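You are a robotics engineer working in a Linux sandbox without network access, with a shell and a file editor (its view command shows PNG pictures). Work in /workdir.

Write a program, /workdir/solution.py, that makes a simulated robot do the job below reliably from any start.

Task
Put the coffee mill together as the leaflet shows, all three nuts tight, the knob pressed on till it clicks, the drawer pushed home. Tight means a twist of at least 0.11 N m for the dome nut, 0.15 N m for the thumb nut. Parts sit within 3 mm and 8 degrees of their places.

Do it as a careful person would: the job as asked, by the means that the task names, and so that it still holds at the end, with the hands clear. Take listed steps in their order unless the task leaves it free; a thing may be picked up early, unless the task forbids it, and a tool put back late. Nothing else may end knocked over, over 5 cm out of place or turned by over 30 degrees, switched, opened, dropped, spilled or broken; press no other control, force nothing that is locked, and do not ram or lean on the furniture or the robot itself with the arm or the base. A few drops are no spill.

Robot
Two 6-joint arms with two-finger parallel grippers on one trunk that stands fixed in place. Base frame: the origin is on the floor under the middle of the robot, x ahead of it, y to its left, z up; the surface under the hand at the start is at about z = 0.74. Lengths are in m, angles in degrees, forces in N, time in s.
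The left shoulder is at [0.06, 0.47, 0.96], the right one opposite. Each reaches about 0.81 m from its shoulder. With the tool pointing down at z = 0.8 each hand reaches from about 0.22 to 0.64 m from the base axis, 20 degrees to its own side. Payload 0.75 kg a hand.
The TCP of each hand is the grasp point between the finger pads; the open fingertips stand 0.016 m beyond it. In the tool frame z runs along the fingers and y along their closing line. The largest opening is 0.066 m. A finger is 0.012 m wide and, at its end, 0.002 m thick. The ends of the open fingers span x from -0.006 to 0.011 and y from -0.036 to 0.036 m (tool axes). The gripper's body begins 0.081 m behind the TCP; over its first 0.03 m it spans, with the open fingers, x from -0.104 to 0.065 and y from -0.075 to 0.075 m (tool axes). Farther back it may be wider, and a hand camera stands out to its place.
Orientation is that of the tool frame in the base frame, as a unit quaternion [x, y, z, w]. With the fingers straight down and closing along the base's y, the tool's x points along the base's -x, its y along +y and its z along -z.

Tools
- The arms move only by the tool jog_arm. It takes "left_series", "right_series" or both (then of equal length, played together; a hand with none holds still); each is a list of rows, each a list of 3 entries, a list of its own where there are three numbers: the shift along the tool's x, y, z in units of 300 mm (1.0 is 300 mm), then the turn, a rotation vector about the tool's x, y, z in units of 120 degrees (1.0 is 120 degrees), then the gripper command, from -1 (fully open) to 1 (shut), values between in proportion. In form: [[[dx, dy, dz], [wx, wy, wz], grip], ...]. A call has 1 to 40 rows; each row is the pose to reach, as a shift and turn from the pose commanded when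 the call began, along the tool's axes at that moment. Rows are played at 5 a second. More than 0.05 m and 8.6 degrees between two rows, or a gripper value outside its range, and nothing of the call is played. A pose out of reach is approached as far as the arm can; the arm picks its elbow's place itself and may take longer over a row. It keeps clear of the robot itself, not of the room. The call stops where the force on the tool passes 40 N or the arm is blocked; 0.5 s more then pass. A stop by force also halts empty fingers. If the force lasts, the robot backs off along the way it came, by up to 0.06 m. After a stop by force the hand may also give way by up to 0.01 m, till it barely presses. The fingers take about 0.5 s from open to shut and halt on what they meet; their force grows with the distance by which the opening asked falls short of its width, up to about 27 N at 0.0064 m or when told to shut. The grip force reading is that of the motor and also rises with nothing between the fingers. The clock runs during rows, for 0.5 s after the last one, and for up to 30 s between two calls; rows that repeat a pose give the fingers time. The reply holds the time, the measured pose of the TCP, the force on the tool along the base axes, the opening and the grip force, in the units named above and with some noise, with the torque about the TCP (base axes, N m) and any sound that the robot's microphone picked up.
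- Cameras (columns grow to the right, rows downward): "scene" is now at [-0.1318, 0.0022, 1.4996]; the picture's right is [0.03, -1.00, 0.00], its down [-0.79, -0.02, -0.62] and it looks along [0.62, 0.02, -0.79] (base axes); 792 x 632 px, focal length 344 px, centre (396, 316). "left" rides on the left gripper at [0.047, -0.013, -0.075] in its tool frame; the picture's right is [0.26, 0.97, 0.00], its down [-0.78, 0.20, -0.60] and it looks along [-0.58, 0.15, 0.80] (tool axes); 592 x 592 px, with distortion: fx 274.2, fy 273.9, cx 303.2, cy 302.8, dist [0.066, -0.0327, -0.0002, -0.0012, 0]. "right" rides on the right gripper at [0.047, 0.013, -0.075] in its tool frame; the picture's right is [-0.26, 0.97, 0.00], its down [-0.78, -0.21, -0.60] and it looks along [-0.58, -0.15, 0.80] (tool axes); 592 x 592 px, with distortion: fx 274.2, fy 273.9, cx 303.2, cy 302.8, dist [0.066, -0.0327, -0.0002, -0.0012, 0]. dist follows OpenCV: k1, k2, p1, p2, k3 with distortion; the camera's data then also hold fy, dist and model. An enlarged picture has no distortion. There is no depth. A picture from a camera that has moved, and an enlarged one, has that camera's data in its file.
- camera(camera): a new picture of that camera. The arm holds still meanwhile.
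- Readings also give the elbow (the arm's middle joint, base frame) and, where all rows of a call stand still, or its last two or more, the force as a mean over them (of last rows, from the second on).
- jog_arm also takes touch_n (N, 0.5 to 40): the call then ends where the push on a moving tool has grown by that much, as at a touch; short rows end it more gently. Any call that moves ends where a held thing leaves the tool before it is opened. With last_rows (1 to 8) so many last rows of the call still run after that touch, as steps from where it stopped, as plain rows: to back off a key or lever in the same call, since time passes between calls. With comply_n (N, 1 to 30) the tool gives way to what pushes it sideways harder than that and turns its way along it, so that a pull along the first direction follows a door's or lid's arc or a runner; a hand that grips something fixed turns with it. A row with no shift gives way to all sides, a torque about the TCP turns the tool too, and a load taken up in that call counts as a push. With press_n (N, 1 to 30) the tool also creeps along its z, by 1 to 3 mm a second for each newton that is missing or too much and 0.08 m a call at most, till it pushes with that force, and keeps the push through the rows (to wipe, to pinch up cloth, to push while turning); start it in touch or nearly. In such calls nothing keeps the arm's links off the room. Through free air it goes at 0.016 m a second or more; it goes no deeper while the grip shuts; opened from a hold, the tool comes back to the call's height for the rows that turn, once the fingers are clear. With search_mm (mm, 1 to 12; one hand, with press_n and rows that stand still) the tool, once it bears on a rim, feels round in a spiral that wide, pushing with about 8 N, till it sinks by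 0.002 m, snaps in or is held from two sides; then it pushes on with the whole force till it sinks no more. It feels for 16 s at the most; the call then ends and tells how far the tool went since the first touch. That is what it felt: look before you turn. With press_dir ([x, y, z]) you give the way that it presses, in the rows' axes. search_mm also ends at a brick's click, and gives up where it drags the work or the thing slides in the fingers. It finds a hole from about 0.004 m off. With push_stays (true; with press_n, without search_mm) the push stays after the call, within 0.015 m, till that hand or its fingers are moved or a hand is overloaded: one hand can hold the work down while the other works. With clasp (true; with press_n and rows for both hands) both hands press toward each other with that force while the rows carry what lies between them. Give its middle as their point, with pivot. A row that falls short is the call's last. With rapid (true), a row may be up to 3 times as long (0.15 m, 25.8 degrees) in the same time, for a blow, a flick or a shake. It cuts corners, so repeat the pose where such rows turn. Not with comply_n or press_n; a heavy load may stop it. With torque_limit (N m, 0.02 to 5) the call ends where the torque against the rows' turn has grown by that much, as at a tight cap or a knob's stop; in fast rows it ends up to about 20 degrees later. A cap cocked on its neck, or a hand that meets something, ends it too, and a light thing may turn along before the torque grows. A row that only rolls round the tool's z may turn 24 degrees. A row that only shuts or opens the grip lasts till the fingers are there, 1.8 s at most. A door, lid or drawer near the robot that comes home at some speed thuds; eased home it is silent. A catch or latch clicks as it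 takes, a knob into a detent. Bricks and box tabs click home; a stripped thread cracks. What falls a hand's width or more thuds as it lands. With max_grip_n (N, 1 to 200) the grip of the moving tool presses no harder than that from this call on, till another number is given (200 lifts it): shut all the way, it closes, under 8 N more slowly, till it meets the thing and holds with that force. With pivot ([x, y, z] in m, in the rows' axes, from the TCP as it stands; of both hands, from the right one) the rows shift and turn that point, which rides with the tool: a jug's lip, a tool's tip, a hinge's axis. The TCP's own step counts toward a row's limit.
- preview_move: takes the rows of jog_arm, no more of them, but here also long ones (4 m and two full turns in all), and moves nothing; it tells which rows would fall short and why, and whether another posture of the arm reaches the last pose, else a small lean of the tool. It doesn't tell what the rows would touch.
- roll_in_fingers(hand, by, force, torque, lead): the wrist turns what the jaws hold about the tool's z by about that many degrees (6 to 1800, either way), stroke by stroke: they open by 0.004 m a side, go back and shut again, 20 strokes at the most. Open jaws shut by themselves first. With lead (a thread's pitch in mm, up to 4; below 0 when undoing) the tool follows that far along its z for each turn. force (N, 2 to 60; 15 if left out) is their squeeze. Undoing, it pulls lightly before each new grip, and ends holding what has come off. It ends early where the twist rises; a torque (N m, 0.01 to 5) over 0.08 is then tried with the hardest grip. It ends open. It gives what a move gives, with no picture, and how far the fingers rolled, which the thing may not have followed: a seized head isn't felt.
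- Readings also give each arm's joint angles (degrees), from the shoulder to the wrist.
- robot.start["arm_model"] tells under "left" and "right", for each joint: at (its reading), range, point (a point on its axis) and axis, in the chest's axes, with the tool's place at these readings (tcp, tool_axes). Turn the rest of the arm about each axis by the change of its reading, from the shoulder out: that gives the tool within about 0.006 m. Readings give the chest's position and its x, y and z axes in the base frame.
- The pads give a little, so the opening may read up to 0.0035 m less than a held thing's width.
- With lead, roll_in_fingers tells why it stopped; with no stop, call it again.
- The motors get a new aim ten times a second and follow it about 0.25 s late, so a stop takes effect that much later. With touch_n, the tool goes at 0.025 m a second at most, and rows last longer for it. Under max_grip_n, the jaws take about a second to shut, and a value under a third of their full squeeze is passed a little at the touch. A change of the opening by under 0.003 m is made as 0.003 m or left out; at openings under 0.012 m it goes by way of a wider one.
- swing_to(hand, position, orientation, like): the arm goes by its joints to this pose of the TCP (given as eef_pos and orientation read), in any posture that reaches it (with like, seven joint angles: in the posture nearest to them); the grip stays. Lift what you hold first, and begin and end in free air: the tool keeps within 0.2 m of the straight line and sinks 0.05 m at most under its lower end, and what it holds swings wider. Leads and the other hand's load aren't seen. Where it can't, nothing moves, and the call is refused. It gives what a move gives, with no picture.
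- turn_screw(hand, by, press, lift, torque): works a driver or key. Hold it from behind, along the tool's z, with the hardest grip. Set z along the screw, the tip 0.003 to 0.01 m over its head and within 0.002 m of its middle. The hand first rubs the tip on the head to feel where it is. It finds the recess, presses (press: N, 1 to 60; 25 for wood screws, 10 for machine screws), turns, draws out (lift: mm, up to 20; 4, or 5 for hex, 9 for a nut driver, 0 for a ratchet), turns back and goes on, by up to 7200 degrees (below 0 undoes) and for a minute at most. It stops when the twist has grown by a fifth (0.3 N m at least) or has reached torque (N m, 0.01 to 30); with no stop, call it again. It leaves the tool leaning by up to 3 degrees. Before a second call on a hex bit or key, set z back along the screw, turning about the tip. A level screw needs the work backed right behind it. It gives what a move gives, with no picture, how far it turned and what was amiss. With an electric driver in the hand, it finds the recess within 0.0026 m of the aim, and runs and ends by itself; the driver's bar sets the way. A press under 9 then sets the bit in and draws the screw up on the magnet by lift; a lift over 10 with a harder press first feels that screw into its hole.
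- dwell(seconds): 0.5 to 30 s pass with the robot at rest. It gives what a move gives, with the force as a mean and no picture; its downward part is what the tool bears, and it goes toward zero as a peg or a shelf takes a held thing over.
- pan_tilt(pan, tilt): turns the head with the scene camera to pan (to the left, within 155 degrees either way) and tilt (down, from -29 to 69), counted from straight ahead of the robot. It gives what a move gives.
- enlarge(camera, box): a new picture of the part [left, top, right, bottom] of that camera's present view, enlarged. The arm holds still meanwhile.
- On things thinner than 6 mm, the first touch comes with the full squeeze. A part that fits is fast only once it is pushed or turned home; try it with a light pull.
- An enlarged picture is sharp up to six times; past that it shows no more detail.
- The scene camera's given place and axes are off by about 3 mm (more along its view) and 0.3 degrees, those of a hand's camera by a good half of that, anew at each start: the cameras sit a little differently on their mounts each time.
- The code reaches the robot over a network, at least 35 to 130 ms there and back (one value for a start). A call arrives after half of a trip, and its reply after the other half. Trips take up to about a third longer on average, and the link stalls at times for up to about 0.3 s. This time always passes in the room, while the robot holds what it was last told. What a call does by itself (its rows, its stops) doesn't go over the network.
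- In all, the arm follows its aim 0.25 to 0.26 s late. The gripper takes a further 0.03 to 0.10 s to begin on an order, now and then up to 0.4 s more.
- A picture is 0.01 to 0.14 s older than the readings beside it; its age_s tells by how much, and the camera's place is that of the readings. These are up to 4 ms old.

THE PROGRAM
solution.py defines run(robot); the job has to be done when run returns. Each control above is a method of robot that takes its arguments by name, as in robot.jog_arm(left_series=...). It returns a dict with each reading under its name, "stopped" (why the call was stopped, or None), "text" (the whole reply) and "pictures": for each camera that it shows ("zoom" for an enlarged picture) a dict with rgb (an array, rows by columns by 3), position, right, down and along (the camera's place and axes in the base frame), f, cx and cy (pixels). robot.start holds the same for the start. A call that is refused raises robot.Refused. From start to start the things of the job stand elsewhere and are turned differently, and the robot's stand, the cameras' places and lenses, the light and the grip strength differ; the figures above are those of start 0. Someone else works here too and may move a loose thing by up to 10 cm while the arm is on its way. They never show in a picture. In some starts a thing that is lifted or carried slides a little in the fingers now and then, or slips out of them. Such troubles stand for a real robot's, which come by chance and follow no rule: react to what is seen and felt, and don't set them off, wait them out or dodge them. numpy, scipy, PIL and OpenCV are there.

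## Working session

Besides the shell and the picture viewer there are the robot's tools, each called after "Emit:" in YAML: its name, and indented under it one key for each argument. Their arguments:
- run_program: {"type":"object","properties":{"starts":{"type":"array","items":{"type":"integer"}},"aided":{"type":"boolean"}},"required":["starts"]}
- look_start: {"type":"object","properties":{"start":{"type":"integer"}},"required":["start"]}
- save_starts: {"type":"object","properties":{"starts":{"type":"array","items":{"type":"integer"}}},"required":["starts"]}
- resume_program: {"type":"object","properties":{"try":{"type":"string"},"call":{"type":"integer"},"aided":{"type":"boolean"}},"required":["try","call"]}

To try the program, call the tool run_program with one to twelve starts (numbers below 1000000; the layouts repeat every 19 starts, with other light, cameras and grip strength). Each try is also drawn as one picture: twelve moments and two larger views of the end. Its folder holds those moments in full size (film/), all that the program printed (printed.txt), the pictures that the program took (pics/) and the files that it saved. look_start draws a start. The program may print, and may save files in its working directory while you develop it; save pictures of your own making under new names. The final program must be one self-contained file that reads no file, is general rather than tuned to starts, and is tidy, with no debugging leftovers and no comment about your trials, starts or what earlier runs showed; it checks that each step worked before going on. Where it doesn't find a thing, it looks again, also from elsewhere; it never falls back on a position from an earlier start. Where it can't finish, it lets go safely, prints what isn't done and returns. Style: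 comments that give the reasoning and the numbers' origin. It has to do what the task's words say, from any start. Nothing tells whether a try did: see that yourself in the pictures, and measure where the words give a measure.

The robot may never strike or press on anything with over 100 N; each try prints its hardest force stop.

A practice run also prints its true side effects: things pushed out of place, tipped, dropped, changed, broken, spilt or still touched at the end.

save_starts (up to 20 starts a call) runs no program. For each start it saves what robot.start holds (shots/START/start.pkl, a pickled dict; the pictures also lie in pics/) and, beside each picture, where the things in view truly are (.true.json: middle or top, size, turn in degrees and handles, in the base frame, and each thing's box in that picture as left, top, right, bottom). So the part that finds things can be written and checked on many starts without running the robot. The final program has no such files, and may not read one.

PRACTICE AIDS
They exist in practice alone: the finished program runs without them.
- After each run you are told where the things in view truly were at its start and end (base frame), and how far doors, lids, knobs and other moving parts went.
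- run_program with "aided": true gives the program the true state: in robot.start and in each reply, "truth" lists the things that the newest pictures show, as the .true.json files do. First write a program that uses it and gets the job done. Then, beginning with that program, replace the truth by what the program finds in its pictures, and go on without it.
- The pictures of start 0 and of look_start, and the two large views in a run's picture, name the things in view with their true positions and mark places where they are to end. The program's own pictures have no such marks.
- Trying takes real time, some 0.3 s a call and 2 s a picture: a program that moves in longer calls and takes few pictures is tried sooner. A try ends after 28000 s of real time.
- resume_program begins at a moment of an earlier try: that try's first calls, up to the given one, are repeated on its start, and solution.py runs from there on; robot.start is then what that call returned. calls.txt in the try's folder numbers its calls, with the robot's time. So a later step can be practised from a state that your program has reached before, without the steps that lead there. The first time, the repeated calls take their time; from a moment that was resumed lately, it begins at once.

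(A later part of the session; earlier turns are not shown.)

```bash
cd /workdir; ls src dev dev/old/src_ctx3; wc -l src/*; cat dev/build.sh
```

```text
dev:
base.py
blob.py
build.sh
caseP.pkl
d1.py
d2.py
e1.py
e2.py
e3.py
e4.py
e5.pkl
e5.py
e6.py
e7.py
e8.py
e9.py
ed.py
f1.pkl
f1.py
f2.py
f3.py
f4.pkl
f4.py
f5.py
f6.py
f7.py
f8.py
f9.py
g1.py
g2.py
h1.py
h2.py
hooks.py
i1.py
m0.png
m1.png
mont.py
old
p1.py
resume.py
rf.py
sv.py
t.py
viz.py
x1.py
x2.py
x3.py
x4.py
x5.py
x6.py
x7.py
z0.pkl

dev/old/src_ctx3:
a_geom.py
b_shape.py
c_vision.py
d_parts.py
e_arm.py
f_bench.py
g_survey.py
h_hands.py
i_job.py

src:
a_geom.py
b_shape.py
c_vision.py
d_parts.py
e_arm.py
f_bench.py
g_survey.py
h_hands.py
i_spot.py
  108 src/a_geom.py
  120 src/b_shape.py
  231 src/c_vision.py
  153 src/d_parts.py
  267 src/e_arm.py
  278 src/f_bench.py
  177 src/g_survey.py
  242 src/h_hands.py
  131 src/i_spot.py
 1707 total
#!/bin/bash
# usage: build.sh [dev tail files...]
cd /workdir; cat src/*.py dev/hooks.py "$@" > solution.py; python -m py_compile solution.py && python -c "
import time;t=time.time();exec(open('/workdir/solution.py').read());print('import',round(time.time()-t,2))"
```

```bash
cd /workdir; cat src/a_geom.py src/b_shape.py src/c_vision.py
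```

```text
from collections import namedtuple
from copy import copy
from functools import partial
from itertools import combinations, islice, product

import cv2
import numpy as np
from scipy.optimize import least_squares
from scipy.spatial import ConvexHull, KDTree
from scipy.spatial.transform import Rotation

MM = 0.001
DEG = np.pi / 180
UP = np.array([0.0, 0.0, 1.0])
TABLE = 0.74  # the height of the work surface, as the task gives it


class Trouble(Exception):
    """A step went wrong in a way that another look and another try may mend."""


# ---------------------------------------------------------------- geometry

def rot(vector):
    """Rotation matrix of a rotation vector."""
    return cv2.Rodrigues(np.asarray(vector, float))[0]


def rotvec(matrix):
    return Rotation.from_matrix(matrix[:3, :3]).as_rotvec()


def about(axis, angles):
    """Rotation matrices about the axis with that number, for any array of angles."""
    i, j = (axis + 1) % 3, (axis + 2) % 3
    out = np.zeros(np.shape(angles) + (3, 3))
    out[..., axis, axis] = 1
    out[..., i, i] = out[..., j, j] = np.cos(angles)
    out[..., j, i] = np.sin(angles)
    out[..., i, j] = -out[..., j, i]
    return out


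def pose(rotation=None, position=(0, 0, 0)):
    out = np.eye(4)
    if rotation is not None:
        out[:3, :3] = rotation[:3, :3]
    out[:3, 3] = position
    return out


def shift(x=0.0, y=0.0, z=0.0):
    return pose(None, (x, y, z))


def spin(x=0.0, y=0.0, z=0.0):
    return pose(rot((x, y, z)))


def standing(x, y, z, yaw=0.0):
    return pose(rot((0, 0, yaw)), (x, y, z))


def inv(p):
    return pose(p[:3, :3].T, -p[:3, :3].T @ p[:3, 3])


def carry(p, points):
    return np.asarray(points) @ p[:3, :3].T + p[:3, 3]


def nudged(p, six, pivot=None):
    """The pose shifted, and turned about the pivot or its own origin, along the outer axes."""
    turn = rot(six[3:6])
    pivot = p[:3, 3] if pivot is None else pivot
    return pose(turn @ p[:3, :3], turn @ (p[:3, 3] - pivot) + pivot + six[:3])


def offset(a, b):
    """The six numbers that nudge pose a into pose b."""
    return np.r_[b[:3, 3] - a[:3, 3], rotvec(b[:3, :3] @ a[:3, :3].T)]


def between(a, b, count):
    """Evenly spaced poses after a, up to b."""
    step = offset(a, b) / count
    return [nudged(a, step * (k + 1)) for k in range(count)]


def norm(v):
    return float(np.linalg.norm(v))


def unit(v):
    return np.asarray(v, float) / max(norm(v), 1e-12)


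def wrap(angle, period=2 * np.pi):
    return (angle + period / 2) % period - period / 2


def yaw_of(p):
    return float(np.arctan2(p[1, 0] - p[0, 1], p[0, 0] + p[1, 1]))


def lean_of(p):
    """Angle between a pose's z axis and the outer one."""
    return np.arccos(np.clip(p[..., 2, 2], -1, 1))


# ---------------------------------------------------------------- shapes

class Shape:
    """Model of a thing: the edges that a camera sees, and convex solids that tell what it hides
    and what it would bump into. The builders take millimetres; everything is kept in metres."""

    def __init__(self, step=0.5):
        self.step = step
        self.points, self.tangents = np.zeros((0, 3)), np.zeros((0, 3))
        self.frusta, self.solids, self.lumps = [], [], []
        self.corners, self.skin = np.zeros((0, 3)), np.zeros((0, 3))

    def _add(self, points, tangents):
        self.points = np.vstack([self.points, points * MM])
        self.tangents = np.vstack([self.tangents, tangents])
        return self

    def line(self, a, b):
        a, b = np.array(a, float), np.array(b, float)
        n = max(2, int(norm(b - a) / self.step))
        t = (np.arange(n)[:, None] + 0.5) / n
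        return self._add(a + t * (b - a), np.tile(unit(b - a), (n, 1)))

    def loop(self, *corners):
        for a, b in zip(corners, corners[1:] + corners[:1]):
            self.line(a, b)
        return self

    def rectangle(self, x0, x1, y0, y1, z):
        return self.loop((x0, y0, z), (x1, y0, z), (x1, y1, z), (x0, y1, z))

    def circle(self, radius, z, at=(0, 0)):
        a = np.linspace(0, 2 * np.pi, max(16, int(2 * np.pi * radius / self.step)), endpoint=False)
        ring = np.c_[at[0] + radius * np.cos(a), at[1] + radius * np.sin(a), np.full_like(a, z)]
        return self._add(ring, np.c_[-np.sin(a), np.cos(a), 0 * a])

    def solid(self, corners):
        corners = np.array(corners, float) * MM
        hull = ConvexHull(corners)
        self.solids.append(np.unique(hull.equations.round(6), axis=0))
        self.lumps.append(corners)
        self.corners = np.vstack([self.corners, corners])
        self.low, self.high = self.corners.min(0), self.corners.max(0)
        self.middle = (self.low + self.high) / 2
        self.radius = np.linalg.norm(self.corners - self.middle, axis=1).max()
        # Points 6 mm apart on all edges are dense enough not to miss the 8 mm shaft.
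        edges = {pair for face in hull.simplices for pair in combinations(sorted(face), 2)}
        skin = np.vstack([self.skin, *(np.linspace(corners[a], corners[b], int(norm(corners[a] - corners[b]) / 0.006) + 2)
                                       for a, b in edges)])
        self.skin = skin[np.unique((skin / 0.003).round(), axis=0, return_index=True)[1]]
        return self

    def block(self, x0, x1, y0, y1, z0, z1):
        return self.solid(list(product((x0, x1), (y0, y1), (z0, z1))))

    def box(self, x0, x1, y0, y1, z0, z1):
        self.rectangle(x0, x1, y0, y1, z0).rectangle(x0, x1, y0, y1, z1)
        for x, y in product((x0, x1), (y0, y1)):
            self.line((x, y, z0), (x, y, z1))
        return self.block(x0, x1, y0, y1, z0, z1)

    def drum(self, r0, z0, r1, z1, at=(0, 0), rims=(True, True), wall=None):
        """A cylinder or a cut cone about a line along z; hollow if it has a wall."""
        for radius, z, drawn in ((r0, z0, rims[0]), (r1, z1, rims[1])):
            if drawn:
                self.circle(radius, z, at)
        self.frusta.append(np.array([r0, z0, r1, z1, *at]) * MM)
        angles = np.linspace(0, 2 * np.pi, 17)
        for sector in zip(angles, angles[1:]) if wall else [angles[1:]]:
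            self.solid([(at[0] + (r - inset) * np.cos(a), at[1] + (r - inset) * np.sin(a), z)
                        for r, z in ((r0, z0), (r1, z1)) for a in sector for inset in {0, wall or 0}])
        return self

    def outline(self, eye):
        """Points and tangents of the edges, with the flanks of round parts as seen from eye."""
        points, tangents = [self.points], [self.tangents]
        for r0, z0, r1, z1, x, y in self.frusta:
            dx, dy = eye[0] - x, eye[1] - y
            cosine = (r0 + (r1 - r0) * (eye[2] - z0) / (z1 - z0)) / max(np.hypot(dx, dy), 1e-9)
            if abs(cosine) < 1:
                n = max(2, int((z1 - z0) / (self.step * MM)))
                t = (np.arange(n)[:, None] + 0.5) / n
                for a in np.arctan2(dy, dx) + np.array([-1, 1]) * np.arccos(cosine):
                    low = np.array([x + r0 * np.cos(a), y + r0 * np.sin(a), z0])
                    high = np.array([x + r1 * np.cos(a), y + r1 * np.sin(a), z1])
                    points.append(low + t * (high - low))
                    tangents.append(np.tile(unit(high - low), (n, 1)))
        return np.vstack(points), np.vstack(tangents)

    def hides(self, eye, points, margin=-0.15 * MM):
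        """Which points lie behind one of the solids, grown by margin, as seen from eye."""
        rays = points - eye
        nearest = np.clip(rays @ (self.middle - eye) / (rays ** 2).sum(1), 0, 1)[:, None] * rays + eye
        unsure = np.flatnonzero(np.linalg.norm(nearest - self.middle, axis=1) < self.radius + abs(margin))
        hidden = np.zeros(len(points), bool)
        for planes in self.solids if len(unsure) else []:
            rate = rays[unsure] @ planes[:, :3].T
            t = (margin - planes[:, :3] @ eye - planes[:, 3]) / np.where(np.abs(rate) < 1e-12, 1e-12, rate)
            enter, leave = np.where(rate < 0, t, 0).max(1), np.where(rate > -1e-12, t, 1).min(1)
            hidden[unsure] |= enter < np.minimum(leave, 1)
        return hidden

    def distance(self, points, enough):
        """How far the nearest of the points is from the solids, up to enough; below 0 inside."""
        points = points[((points > self.low - max(enough, 0)) & (points < self.high + max(enough, 0))).all(1)]
        if not len(points):
            return enough
        return min(enough, *((points @ planes[:, :3].T + planes[:, 3]).max(1).min() for planes in self.solids))


def gap_between(pieces, others, enough):
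    """The least distance between two lists of (shape, pose), up to enough."""
    least = enough
    for (a, at), (b, bt) in product(pieces, others):
        if norm(carry(at, a.middle) - carry(bt, b.middle)) < a.radius + b.radius + least:
            least = b.distance(carry(inv(bt) @ at, a.skin), least)
            least = a.distance(carry(inv(at) @ bt, b.skin), least)
    return least


# ---------------------------------------------------------------- pictures

FIELD = np.array([[0.15, -0.7], [1.0, 0.8]])  # corners of the area in which things are sought


class Picture:
    """A picture without distortion. given is the camera's pose as told, pose as it is believed to be."""

    def __init__(self, data):
        self.rgb = np.ascontiguousarray(data["rgb"])
        self.f, self.centre = data["f"], np.array([data["cx"], data["cy"]], float)
        if data.get("dist") is not None:
            lens = np.array([[self.f, 0, self.centre[0]], [0, data["fy"], self.centre[1]], [0, 0, 1]])
            ideal = np.array([[self.f, 0, self.centre[0]], [0, self.f, self.centre[1]], [0, 0, 1]])
            self.rgb = cv2.undistort(self.rgb, lens, np.array(data["dist"]), None, ideal)
        # The given centre counts from the picture's corner, array indices from the first pixel's middle.
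        self.centre = self.centre - 0.5
        axes = np.array([data["right"], data["down"], data["along"]]).T
        self.pose = self.given = pose(Rotation.from_matrix(axes).as_matrix(), data["position"])
        self.size = np.array(self.rgb.shape[1::-1])
        self.fingers, self._slopes, self._maps = [], None, None

    def pixels(self, points):
        """Pixels of points that are given in the camera's frame."""
        return self.f * points[..., :2] / np.maximum(points[..., 2:], 1e-3) + self.centre

    def rays(self, pixels):
        flat = (np.asarray(pixels, float) - self.centre) / self.f
        return np.concatenate([flat, np.ones_like(flat[..., :1])], -1)

    def around(self, point, radius, size):
        """The part of the picture round a point, shrunk if need be so that radius is size pixels."""
        point = carry(inv(self.pose), point)
        reach = self.f * radius / point[2]
        low, high = (np.clip(self.pixels(point) + side * (1.8 * reach + 12), [0, 0], self.size).astype(int) for side in (-1, 1))
        part, scale = copy(self), min(size / reach, 1)
        part.rgb = cv2.resize(self.rgb[low[1]:high[1], low[0]:high[0]], None, fx=scale, fy=scale, interpolation=cv2.INTER_AREA)
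        part.f, part.centre = self.f * scale, (self.centre - low + 0.5) * scale - 0.5
        part.size, part._slopes, part._maps = np.array(part.rgb.shape[1::-1]), None, None
        return part

    def colours(self):
        """A mask for each of the parts' colours. The light is evened out on the table's wood first.
        Hues are in degrees; the limits lie between those that the materials show."""
        def split(rgb):
            hue, saturation, value = cv2.split(cv2.cvtColor(rgb, cv2.COLOR_RGB2HSV))
            return (hue + 60) % 360 - 60, saturation, value

        smooth = cv2.GaussianBlur(self.rgb.astype(np.float32), (0, 0), 1.0)
        h, s, v = split(smooth)
        wood = (h > 28) & (h < 46) & (s > 0.35) & (s < 0.75) & (v > 80)
        if wood.mean() > 0.02:
            h, s, v = split(smooth * (np.float32([150, 115, 68]) / np.median(smooth[wood], 0)))
        return {"dull": (s * v < 0.72 * cv2.blur(s * v, (81, 81))) | (v < 0.8 * cv2.blur(v, (81, 81))),
                "wood": (h > 30) & (h < 44) & (s > 0.38) & (s < 0.8) & (v > 70),
                "black": (v < 65) & (s * v < 22),
                "grey": ((s < 0.3) | (h > 160) & (h < 240)) & (v > 65),
                "red": (h > -20) & (h < 14) & (s > 0.5) & (v > 50),
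                "brown": (h > 8) & (h < 29) & (s > 0.3) & (s * v > 22) & (v > 45),
                "brass": (h > 35) & (h < 58) & (s > 0.62) & (s * v > 95)}

    def covered(self, pieces):
        """Mask of the pixels that show the pieces, given as (shape, pose)."""
        mask = np.zeros(self.rgb.shape[:2], np.uint8)
        for shape, at in pieces:
            for corners in (carry(inv(self.pose) @ at, lump) for lump in shape.lumps):
                if (corners[:, 2] > 0.005).sum() > 2:
                    cv2.fillConvexPoly(mask, cv2.convexHull(self.pixels(corners[corners[:, 2] > 0.005]).astype(np.int32)), 1)
        return mask

    def from_above(self, mask, height, cell):
        """A mask as it maps onto a level plane, in cells of that size; rows count along x from FIELD's corner."""
        plane = (inv(self.pose) @ shift(*FIELD[0], height))[:3, [1, 0, 3]] * [cell, cell, 1]
        lens = np.array([[self.f, 0, self.centre[0]], [0, self.f, self.centre[1]], [0, 0, 1]])
        size = tuple(int(n) for n in np.ptp(FIELD, axis=0)[::-1] / cell)
        flat = cv2.warpPerspective(mask.astype(np.float32), lens @ plane, size, flags=cv2.INTER_LINEAR | cv2.WARP_INVERSE_MAP)
        return flat * (plane[2, 0] * np.arange(size[0]) + plane[2, 1] * np.arange(size[1])[:, None] + plane[2, 2] > 0.02)

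    def slopes(self):
        """Colour gradients along x and y, in units of the picture's grain."""
        if self._slopes is None:
            # A logarithm makes an edge in the shade count like one in the light.
            smooth = np.log(cv2.GaussianBlur(self.rgb.astype(np.float32), (0, 0), 1.0) + 25)
            grey = smooth.mean(2, keepdims=True)
            smooth = grey + 1.5 * (smooth - grey)
            gx, gy = cv2.Scharr(smooth, -1, 1, 0) / 32, cv2.Scharr(smooth, -1, 0, 1) / 32
            grain = max(np.median(np.sqrt((gx ** 2 + gy ** 2).sum(2))), 0.004)
            self._slopes = gx / grain, gy / grain
        return self._slopes

    def edge_maps(self, blur):
        """For eight directions, how surely an edge with that normal runs near each pixel."""
        if self._maps is None:
            gx, gy = self.slopes()
            across = [np.sqrt(((gx * np.cos(a) + gy * np.sin(a)) ** 2).sum(2))
                      for a in np.arange(8, dtype=np.float32) * np.pi / 8]
            net = [np.maximum(across[k] - 1.2 * across[(k + 4) % 8] - 0.7, 0) for k in range(8)]
            self._maps = {0: np.array([n / (n + 3) for n in net], np.float32)}
        if blur not in self._maps:
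            disc = cv2.getStructuringElement(cv2.MORPH_ELLIPSE, (2 * (blur // 2) + 1,) * 2)
            self._maps[blur] = np.array([cv2.GaussianBlur(cv2.dilate(m, disc), (0, 0), blur / 2)
                                         for m in self._maps[0]])
        return self._maps[blur]

    def profiles(self, pixels, normals, reach):
        """Edge strength along each normal, in half pixels from -reach to reach."""
        along = np.arange(-reach, reach + 0.25, 0.5)
        tangents = normals[:, ::-1] * [-1, 1]
        total = 0
        for side in (-2, 0, 2):
            at = (pixels + side * tangents)[:, None] + along[None, :, None] * normals[:, None]
            at = at.astype(np.float32)
            gx, gy = (cv2.remap(g, at[..., 0], at[..., 1], cv2.INTER_LINEAR) for g in self.slopes())
            total = total + gx * normals[:, None, :1] + gy * normals[:, None, 1:]
        return along, np.sqrt((total ** 2).sum(2)) / 3


# ---------------------------------------------------------------- fitting

NONE = np.zeros(1)  # for a sight without unknowns


class Sight:
    """One shape in one picture. place(x) gives the shape's pose in the camera's frame for the
    unknowns x; screens lists (shape, place, margin) of the things that may hide it."""

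    def __init__(self, picture, shape, place, screens=(), solid=True):
        self.picture, self.shape, self.place = picture, shape, place
        self.screens = [(shape, place, -0.15 * MM)] * solid + list(screens)
        self.support = 0.0

    def sample(self, x, most=400):
        """Choose the edge points that are in view for the unknowns x."""
        here = self.place(x)
        points, tangents = self.shape.outline(inv(here)[:3, 3])
        seen = carry(here, points)
        pixels = self.picture.pixels(seen)
        keep = (seen[:, 2] > 0.02) & (pixels > 4).all(1) & (pixels < self.picture.size - 5).all(1)
        for shape, place, margin in self.screens:
            back = inv(place(x))
            keep[keep] = ~shape.hides(back[:3, 3], carry(back, seen[keep]), margin)
        index = np.flatnonzero(keep)
        # Points closer than 3 px tell the same thing twice.
        length = np.linalg.norm(self.picture.pixels(carry(here, points[index] + tangents[index] * MM))
                                - pixels[index], axis=1) * self.shape.step
        spacing = max(3.0, length.sum() / most)
        count = np.floor(np.cumsum(np.minimum(length / spacing, 1)) + 1e-6)
        index = index[np.diff(count, prepend=0) > 0]
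        self.index = index
        self.points, self.tangents = points[index], tangents[index]

    def likeness(self, x, blur, moves=np.zeros((1, 2))):
        """How well the chosen points lie on the picture's edges, for each move of them in pixels."""
        pixels, normals, _ = self.linearise(x, np.zeros((1, len(x))))
        at = np.clip(np.rint(pixels + moves[:, None]).astype(int), 0, self.picture.size - 1)
        return self.picture.edge_maps(blur)[direction_bins(normals), at[..., 1], at[..., 0]].sum(1) / max(len(pixels), 8)

    def linearise(self, x, steps):
        """Pixels, normals, and the pixels' change for each of the steps of the unknowns."""
        here = self.place(x)
        pixels = self.picture.pixels(carry(here, self.points))
        along = self.picture.pixels(carry(here, self.points + self.tangents * 1e-4)) - pixels
        normals = along[:, ::-1] * [1, -1] / (np.linalg.norm(along, axis=1, keepdims=True) + 1e-12)
        rates = [self.picture.pixels(carry(self.place(x + 0.01 * step), self.points)) - pixels
                 for step in steps]
        return pixels, normals, np.stack(rates, -1) * 100


def direction_bins(normals):
    return np.round(np.arctan2(normals[:, 1], normals[:, 0]) / (np.pi / 8)).astype(int) % 8


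def search(sights, x, steps, tries=3000):
    """Coarse fit: draw guesses some steps around x, keep those whose edges meet the picture's, draw closer."""
    rng = np.random.default_rng(0)
    parts = []
    for sight in sights:
        sight.sample(x, 150)
        if len(sight.points):
            pixels, normals, rates = sight.linearise(x, steps)
            parts.append((sight.picture, pixels, direction_bins(normals), rates.astype(np.float32)))
    if not parts:
        return x
    moment = sum(np.einsum("nik,nil->kl", r, r) for *_, r in parts) / sum(len(r) for *_, r in parts)
    guesses = rng.normal(size=(tries, len(steps))) * 1.2
    first = np.sqrt(np.trace(moment)) / 5
    for blur in [b for b in (16, 8, 4) if b <= 1.5 * first] + [2, 2, 0]:
        score = -0.004 * (guesses ** 2).sum(1)
        for picture, pixels, bins, rates in parts:
            at = np.rint(pixels + np.einsum("nik,gk->gni", rates, guesses.astype(np.float32))).astype(int)
            at = np.clip(at, 0, picture.size - 1)
            score += picture.edge_maps(blur)[bins, at[..., 1], at[..., 0]].sum(1) / sum(len(p[1]) for p in parts)
        best = guesses[np.argsort(-score)[:tries // 30]]
        # New guesses move the edges by about half the blur, and far more in ways that hardly move them.
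        scatter = np.linalg.inv(moment * len(steps) / max(blur * 0.7, 1.2) ** 2 + np.eye(len(steps)) * 4)
        guesses = np.repeat(best, 30, 0)
        guesses[np.arange(len(guesses)) % 30 > 0] += rng.multivariate_normal(
            np.zeros(len(steps)), scatter, len(best) * 29, method="cholesky")
    return x + best[0] @ steps


def refine(sights, x, spread, reaches=(5, 4, 3, 2, 2, 1.5)):
    """Fine fit: pull each edge point to the likeliest edge on its normal, by robust least squares.
    Returns the unknowns and their covariance, and leaves in each sight the share of its
    points that found an edge."""
    for reach in reaches:
        matrix, vector = np.eye(len(x)), -x / spread
        for sight in sights:
            sight.sample(x)
            sight.support = 0.0
            if len(sight.points) < 4:
                continue
            pixels, normals, rates = sight.linearise(x, np.diag(spread))
            along, strength = sight.picture.profiles(pixels, normals, 2 * reach)
            left, middle, right = strength[:, :-2], strength[:, 1:-1], strength[:, 2:]
            merit = np.where((middle >= left) & (middle > right), np.maximum(middle - 1.2, 0), 0)
            merit = merit / (merit + 3) * np.exp(-0.5 * (along[1:-1] / reach) ** 2)
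            pick = (np.arange(len(merit)), merit.argmax(1))
            bend = np.minimum(left[pick] - 2 * middle[pick] + right[pick], -1e-6)
            error = along[1:-1][pick[1]] + np.clip(0.25 * (left[pick] - right[pick]) / bend, -0.3, 0.3)
            weight = merit[pick] / (1 + (2 * error / reach) ** 2)
            sight.support = float(np.mean((merit[pick] > 0.15) & (np.abs(error) < 2)))
            sight.found = pixels + error[:, None] * normals, weight
            # Neighbours err alike, so a point counts as a measure good to only about 3 px.
            rows = np.einsum("ni,nik->nk", normals, rates) / 3
            matrix += rows.T @ (rows * weight[:, None])
            vector += rows.T @ (weight * error / 3)
        x = x + np.linalg.solve(matrix, vector) * spread
    return x, np.linalg.inv(matrix) * np.outer(spread, spread)
```

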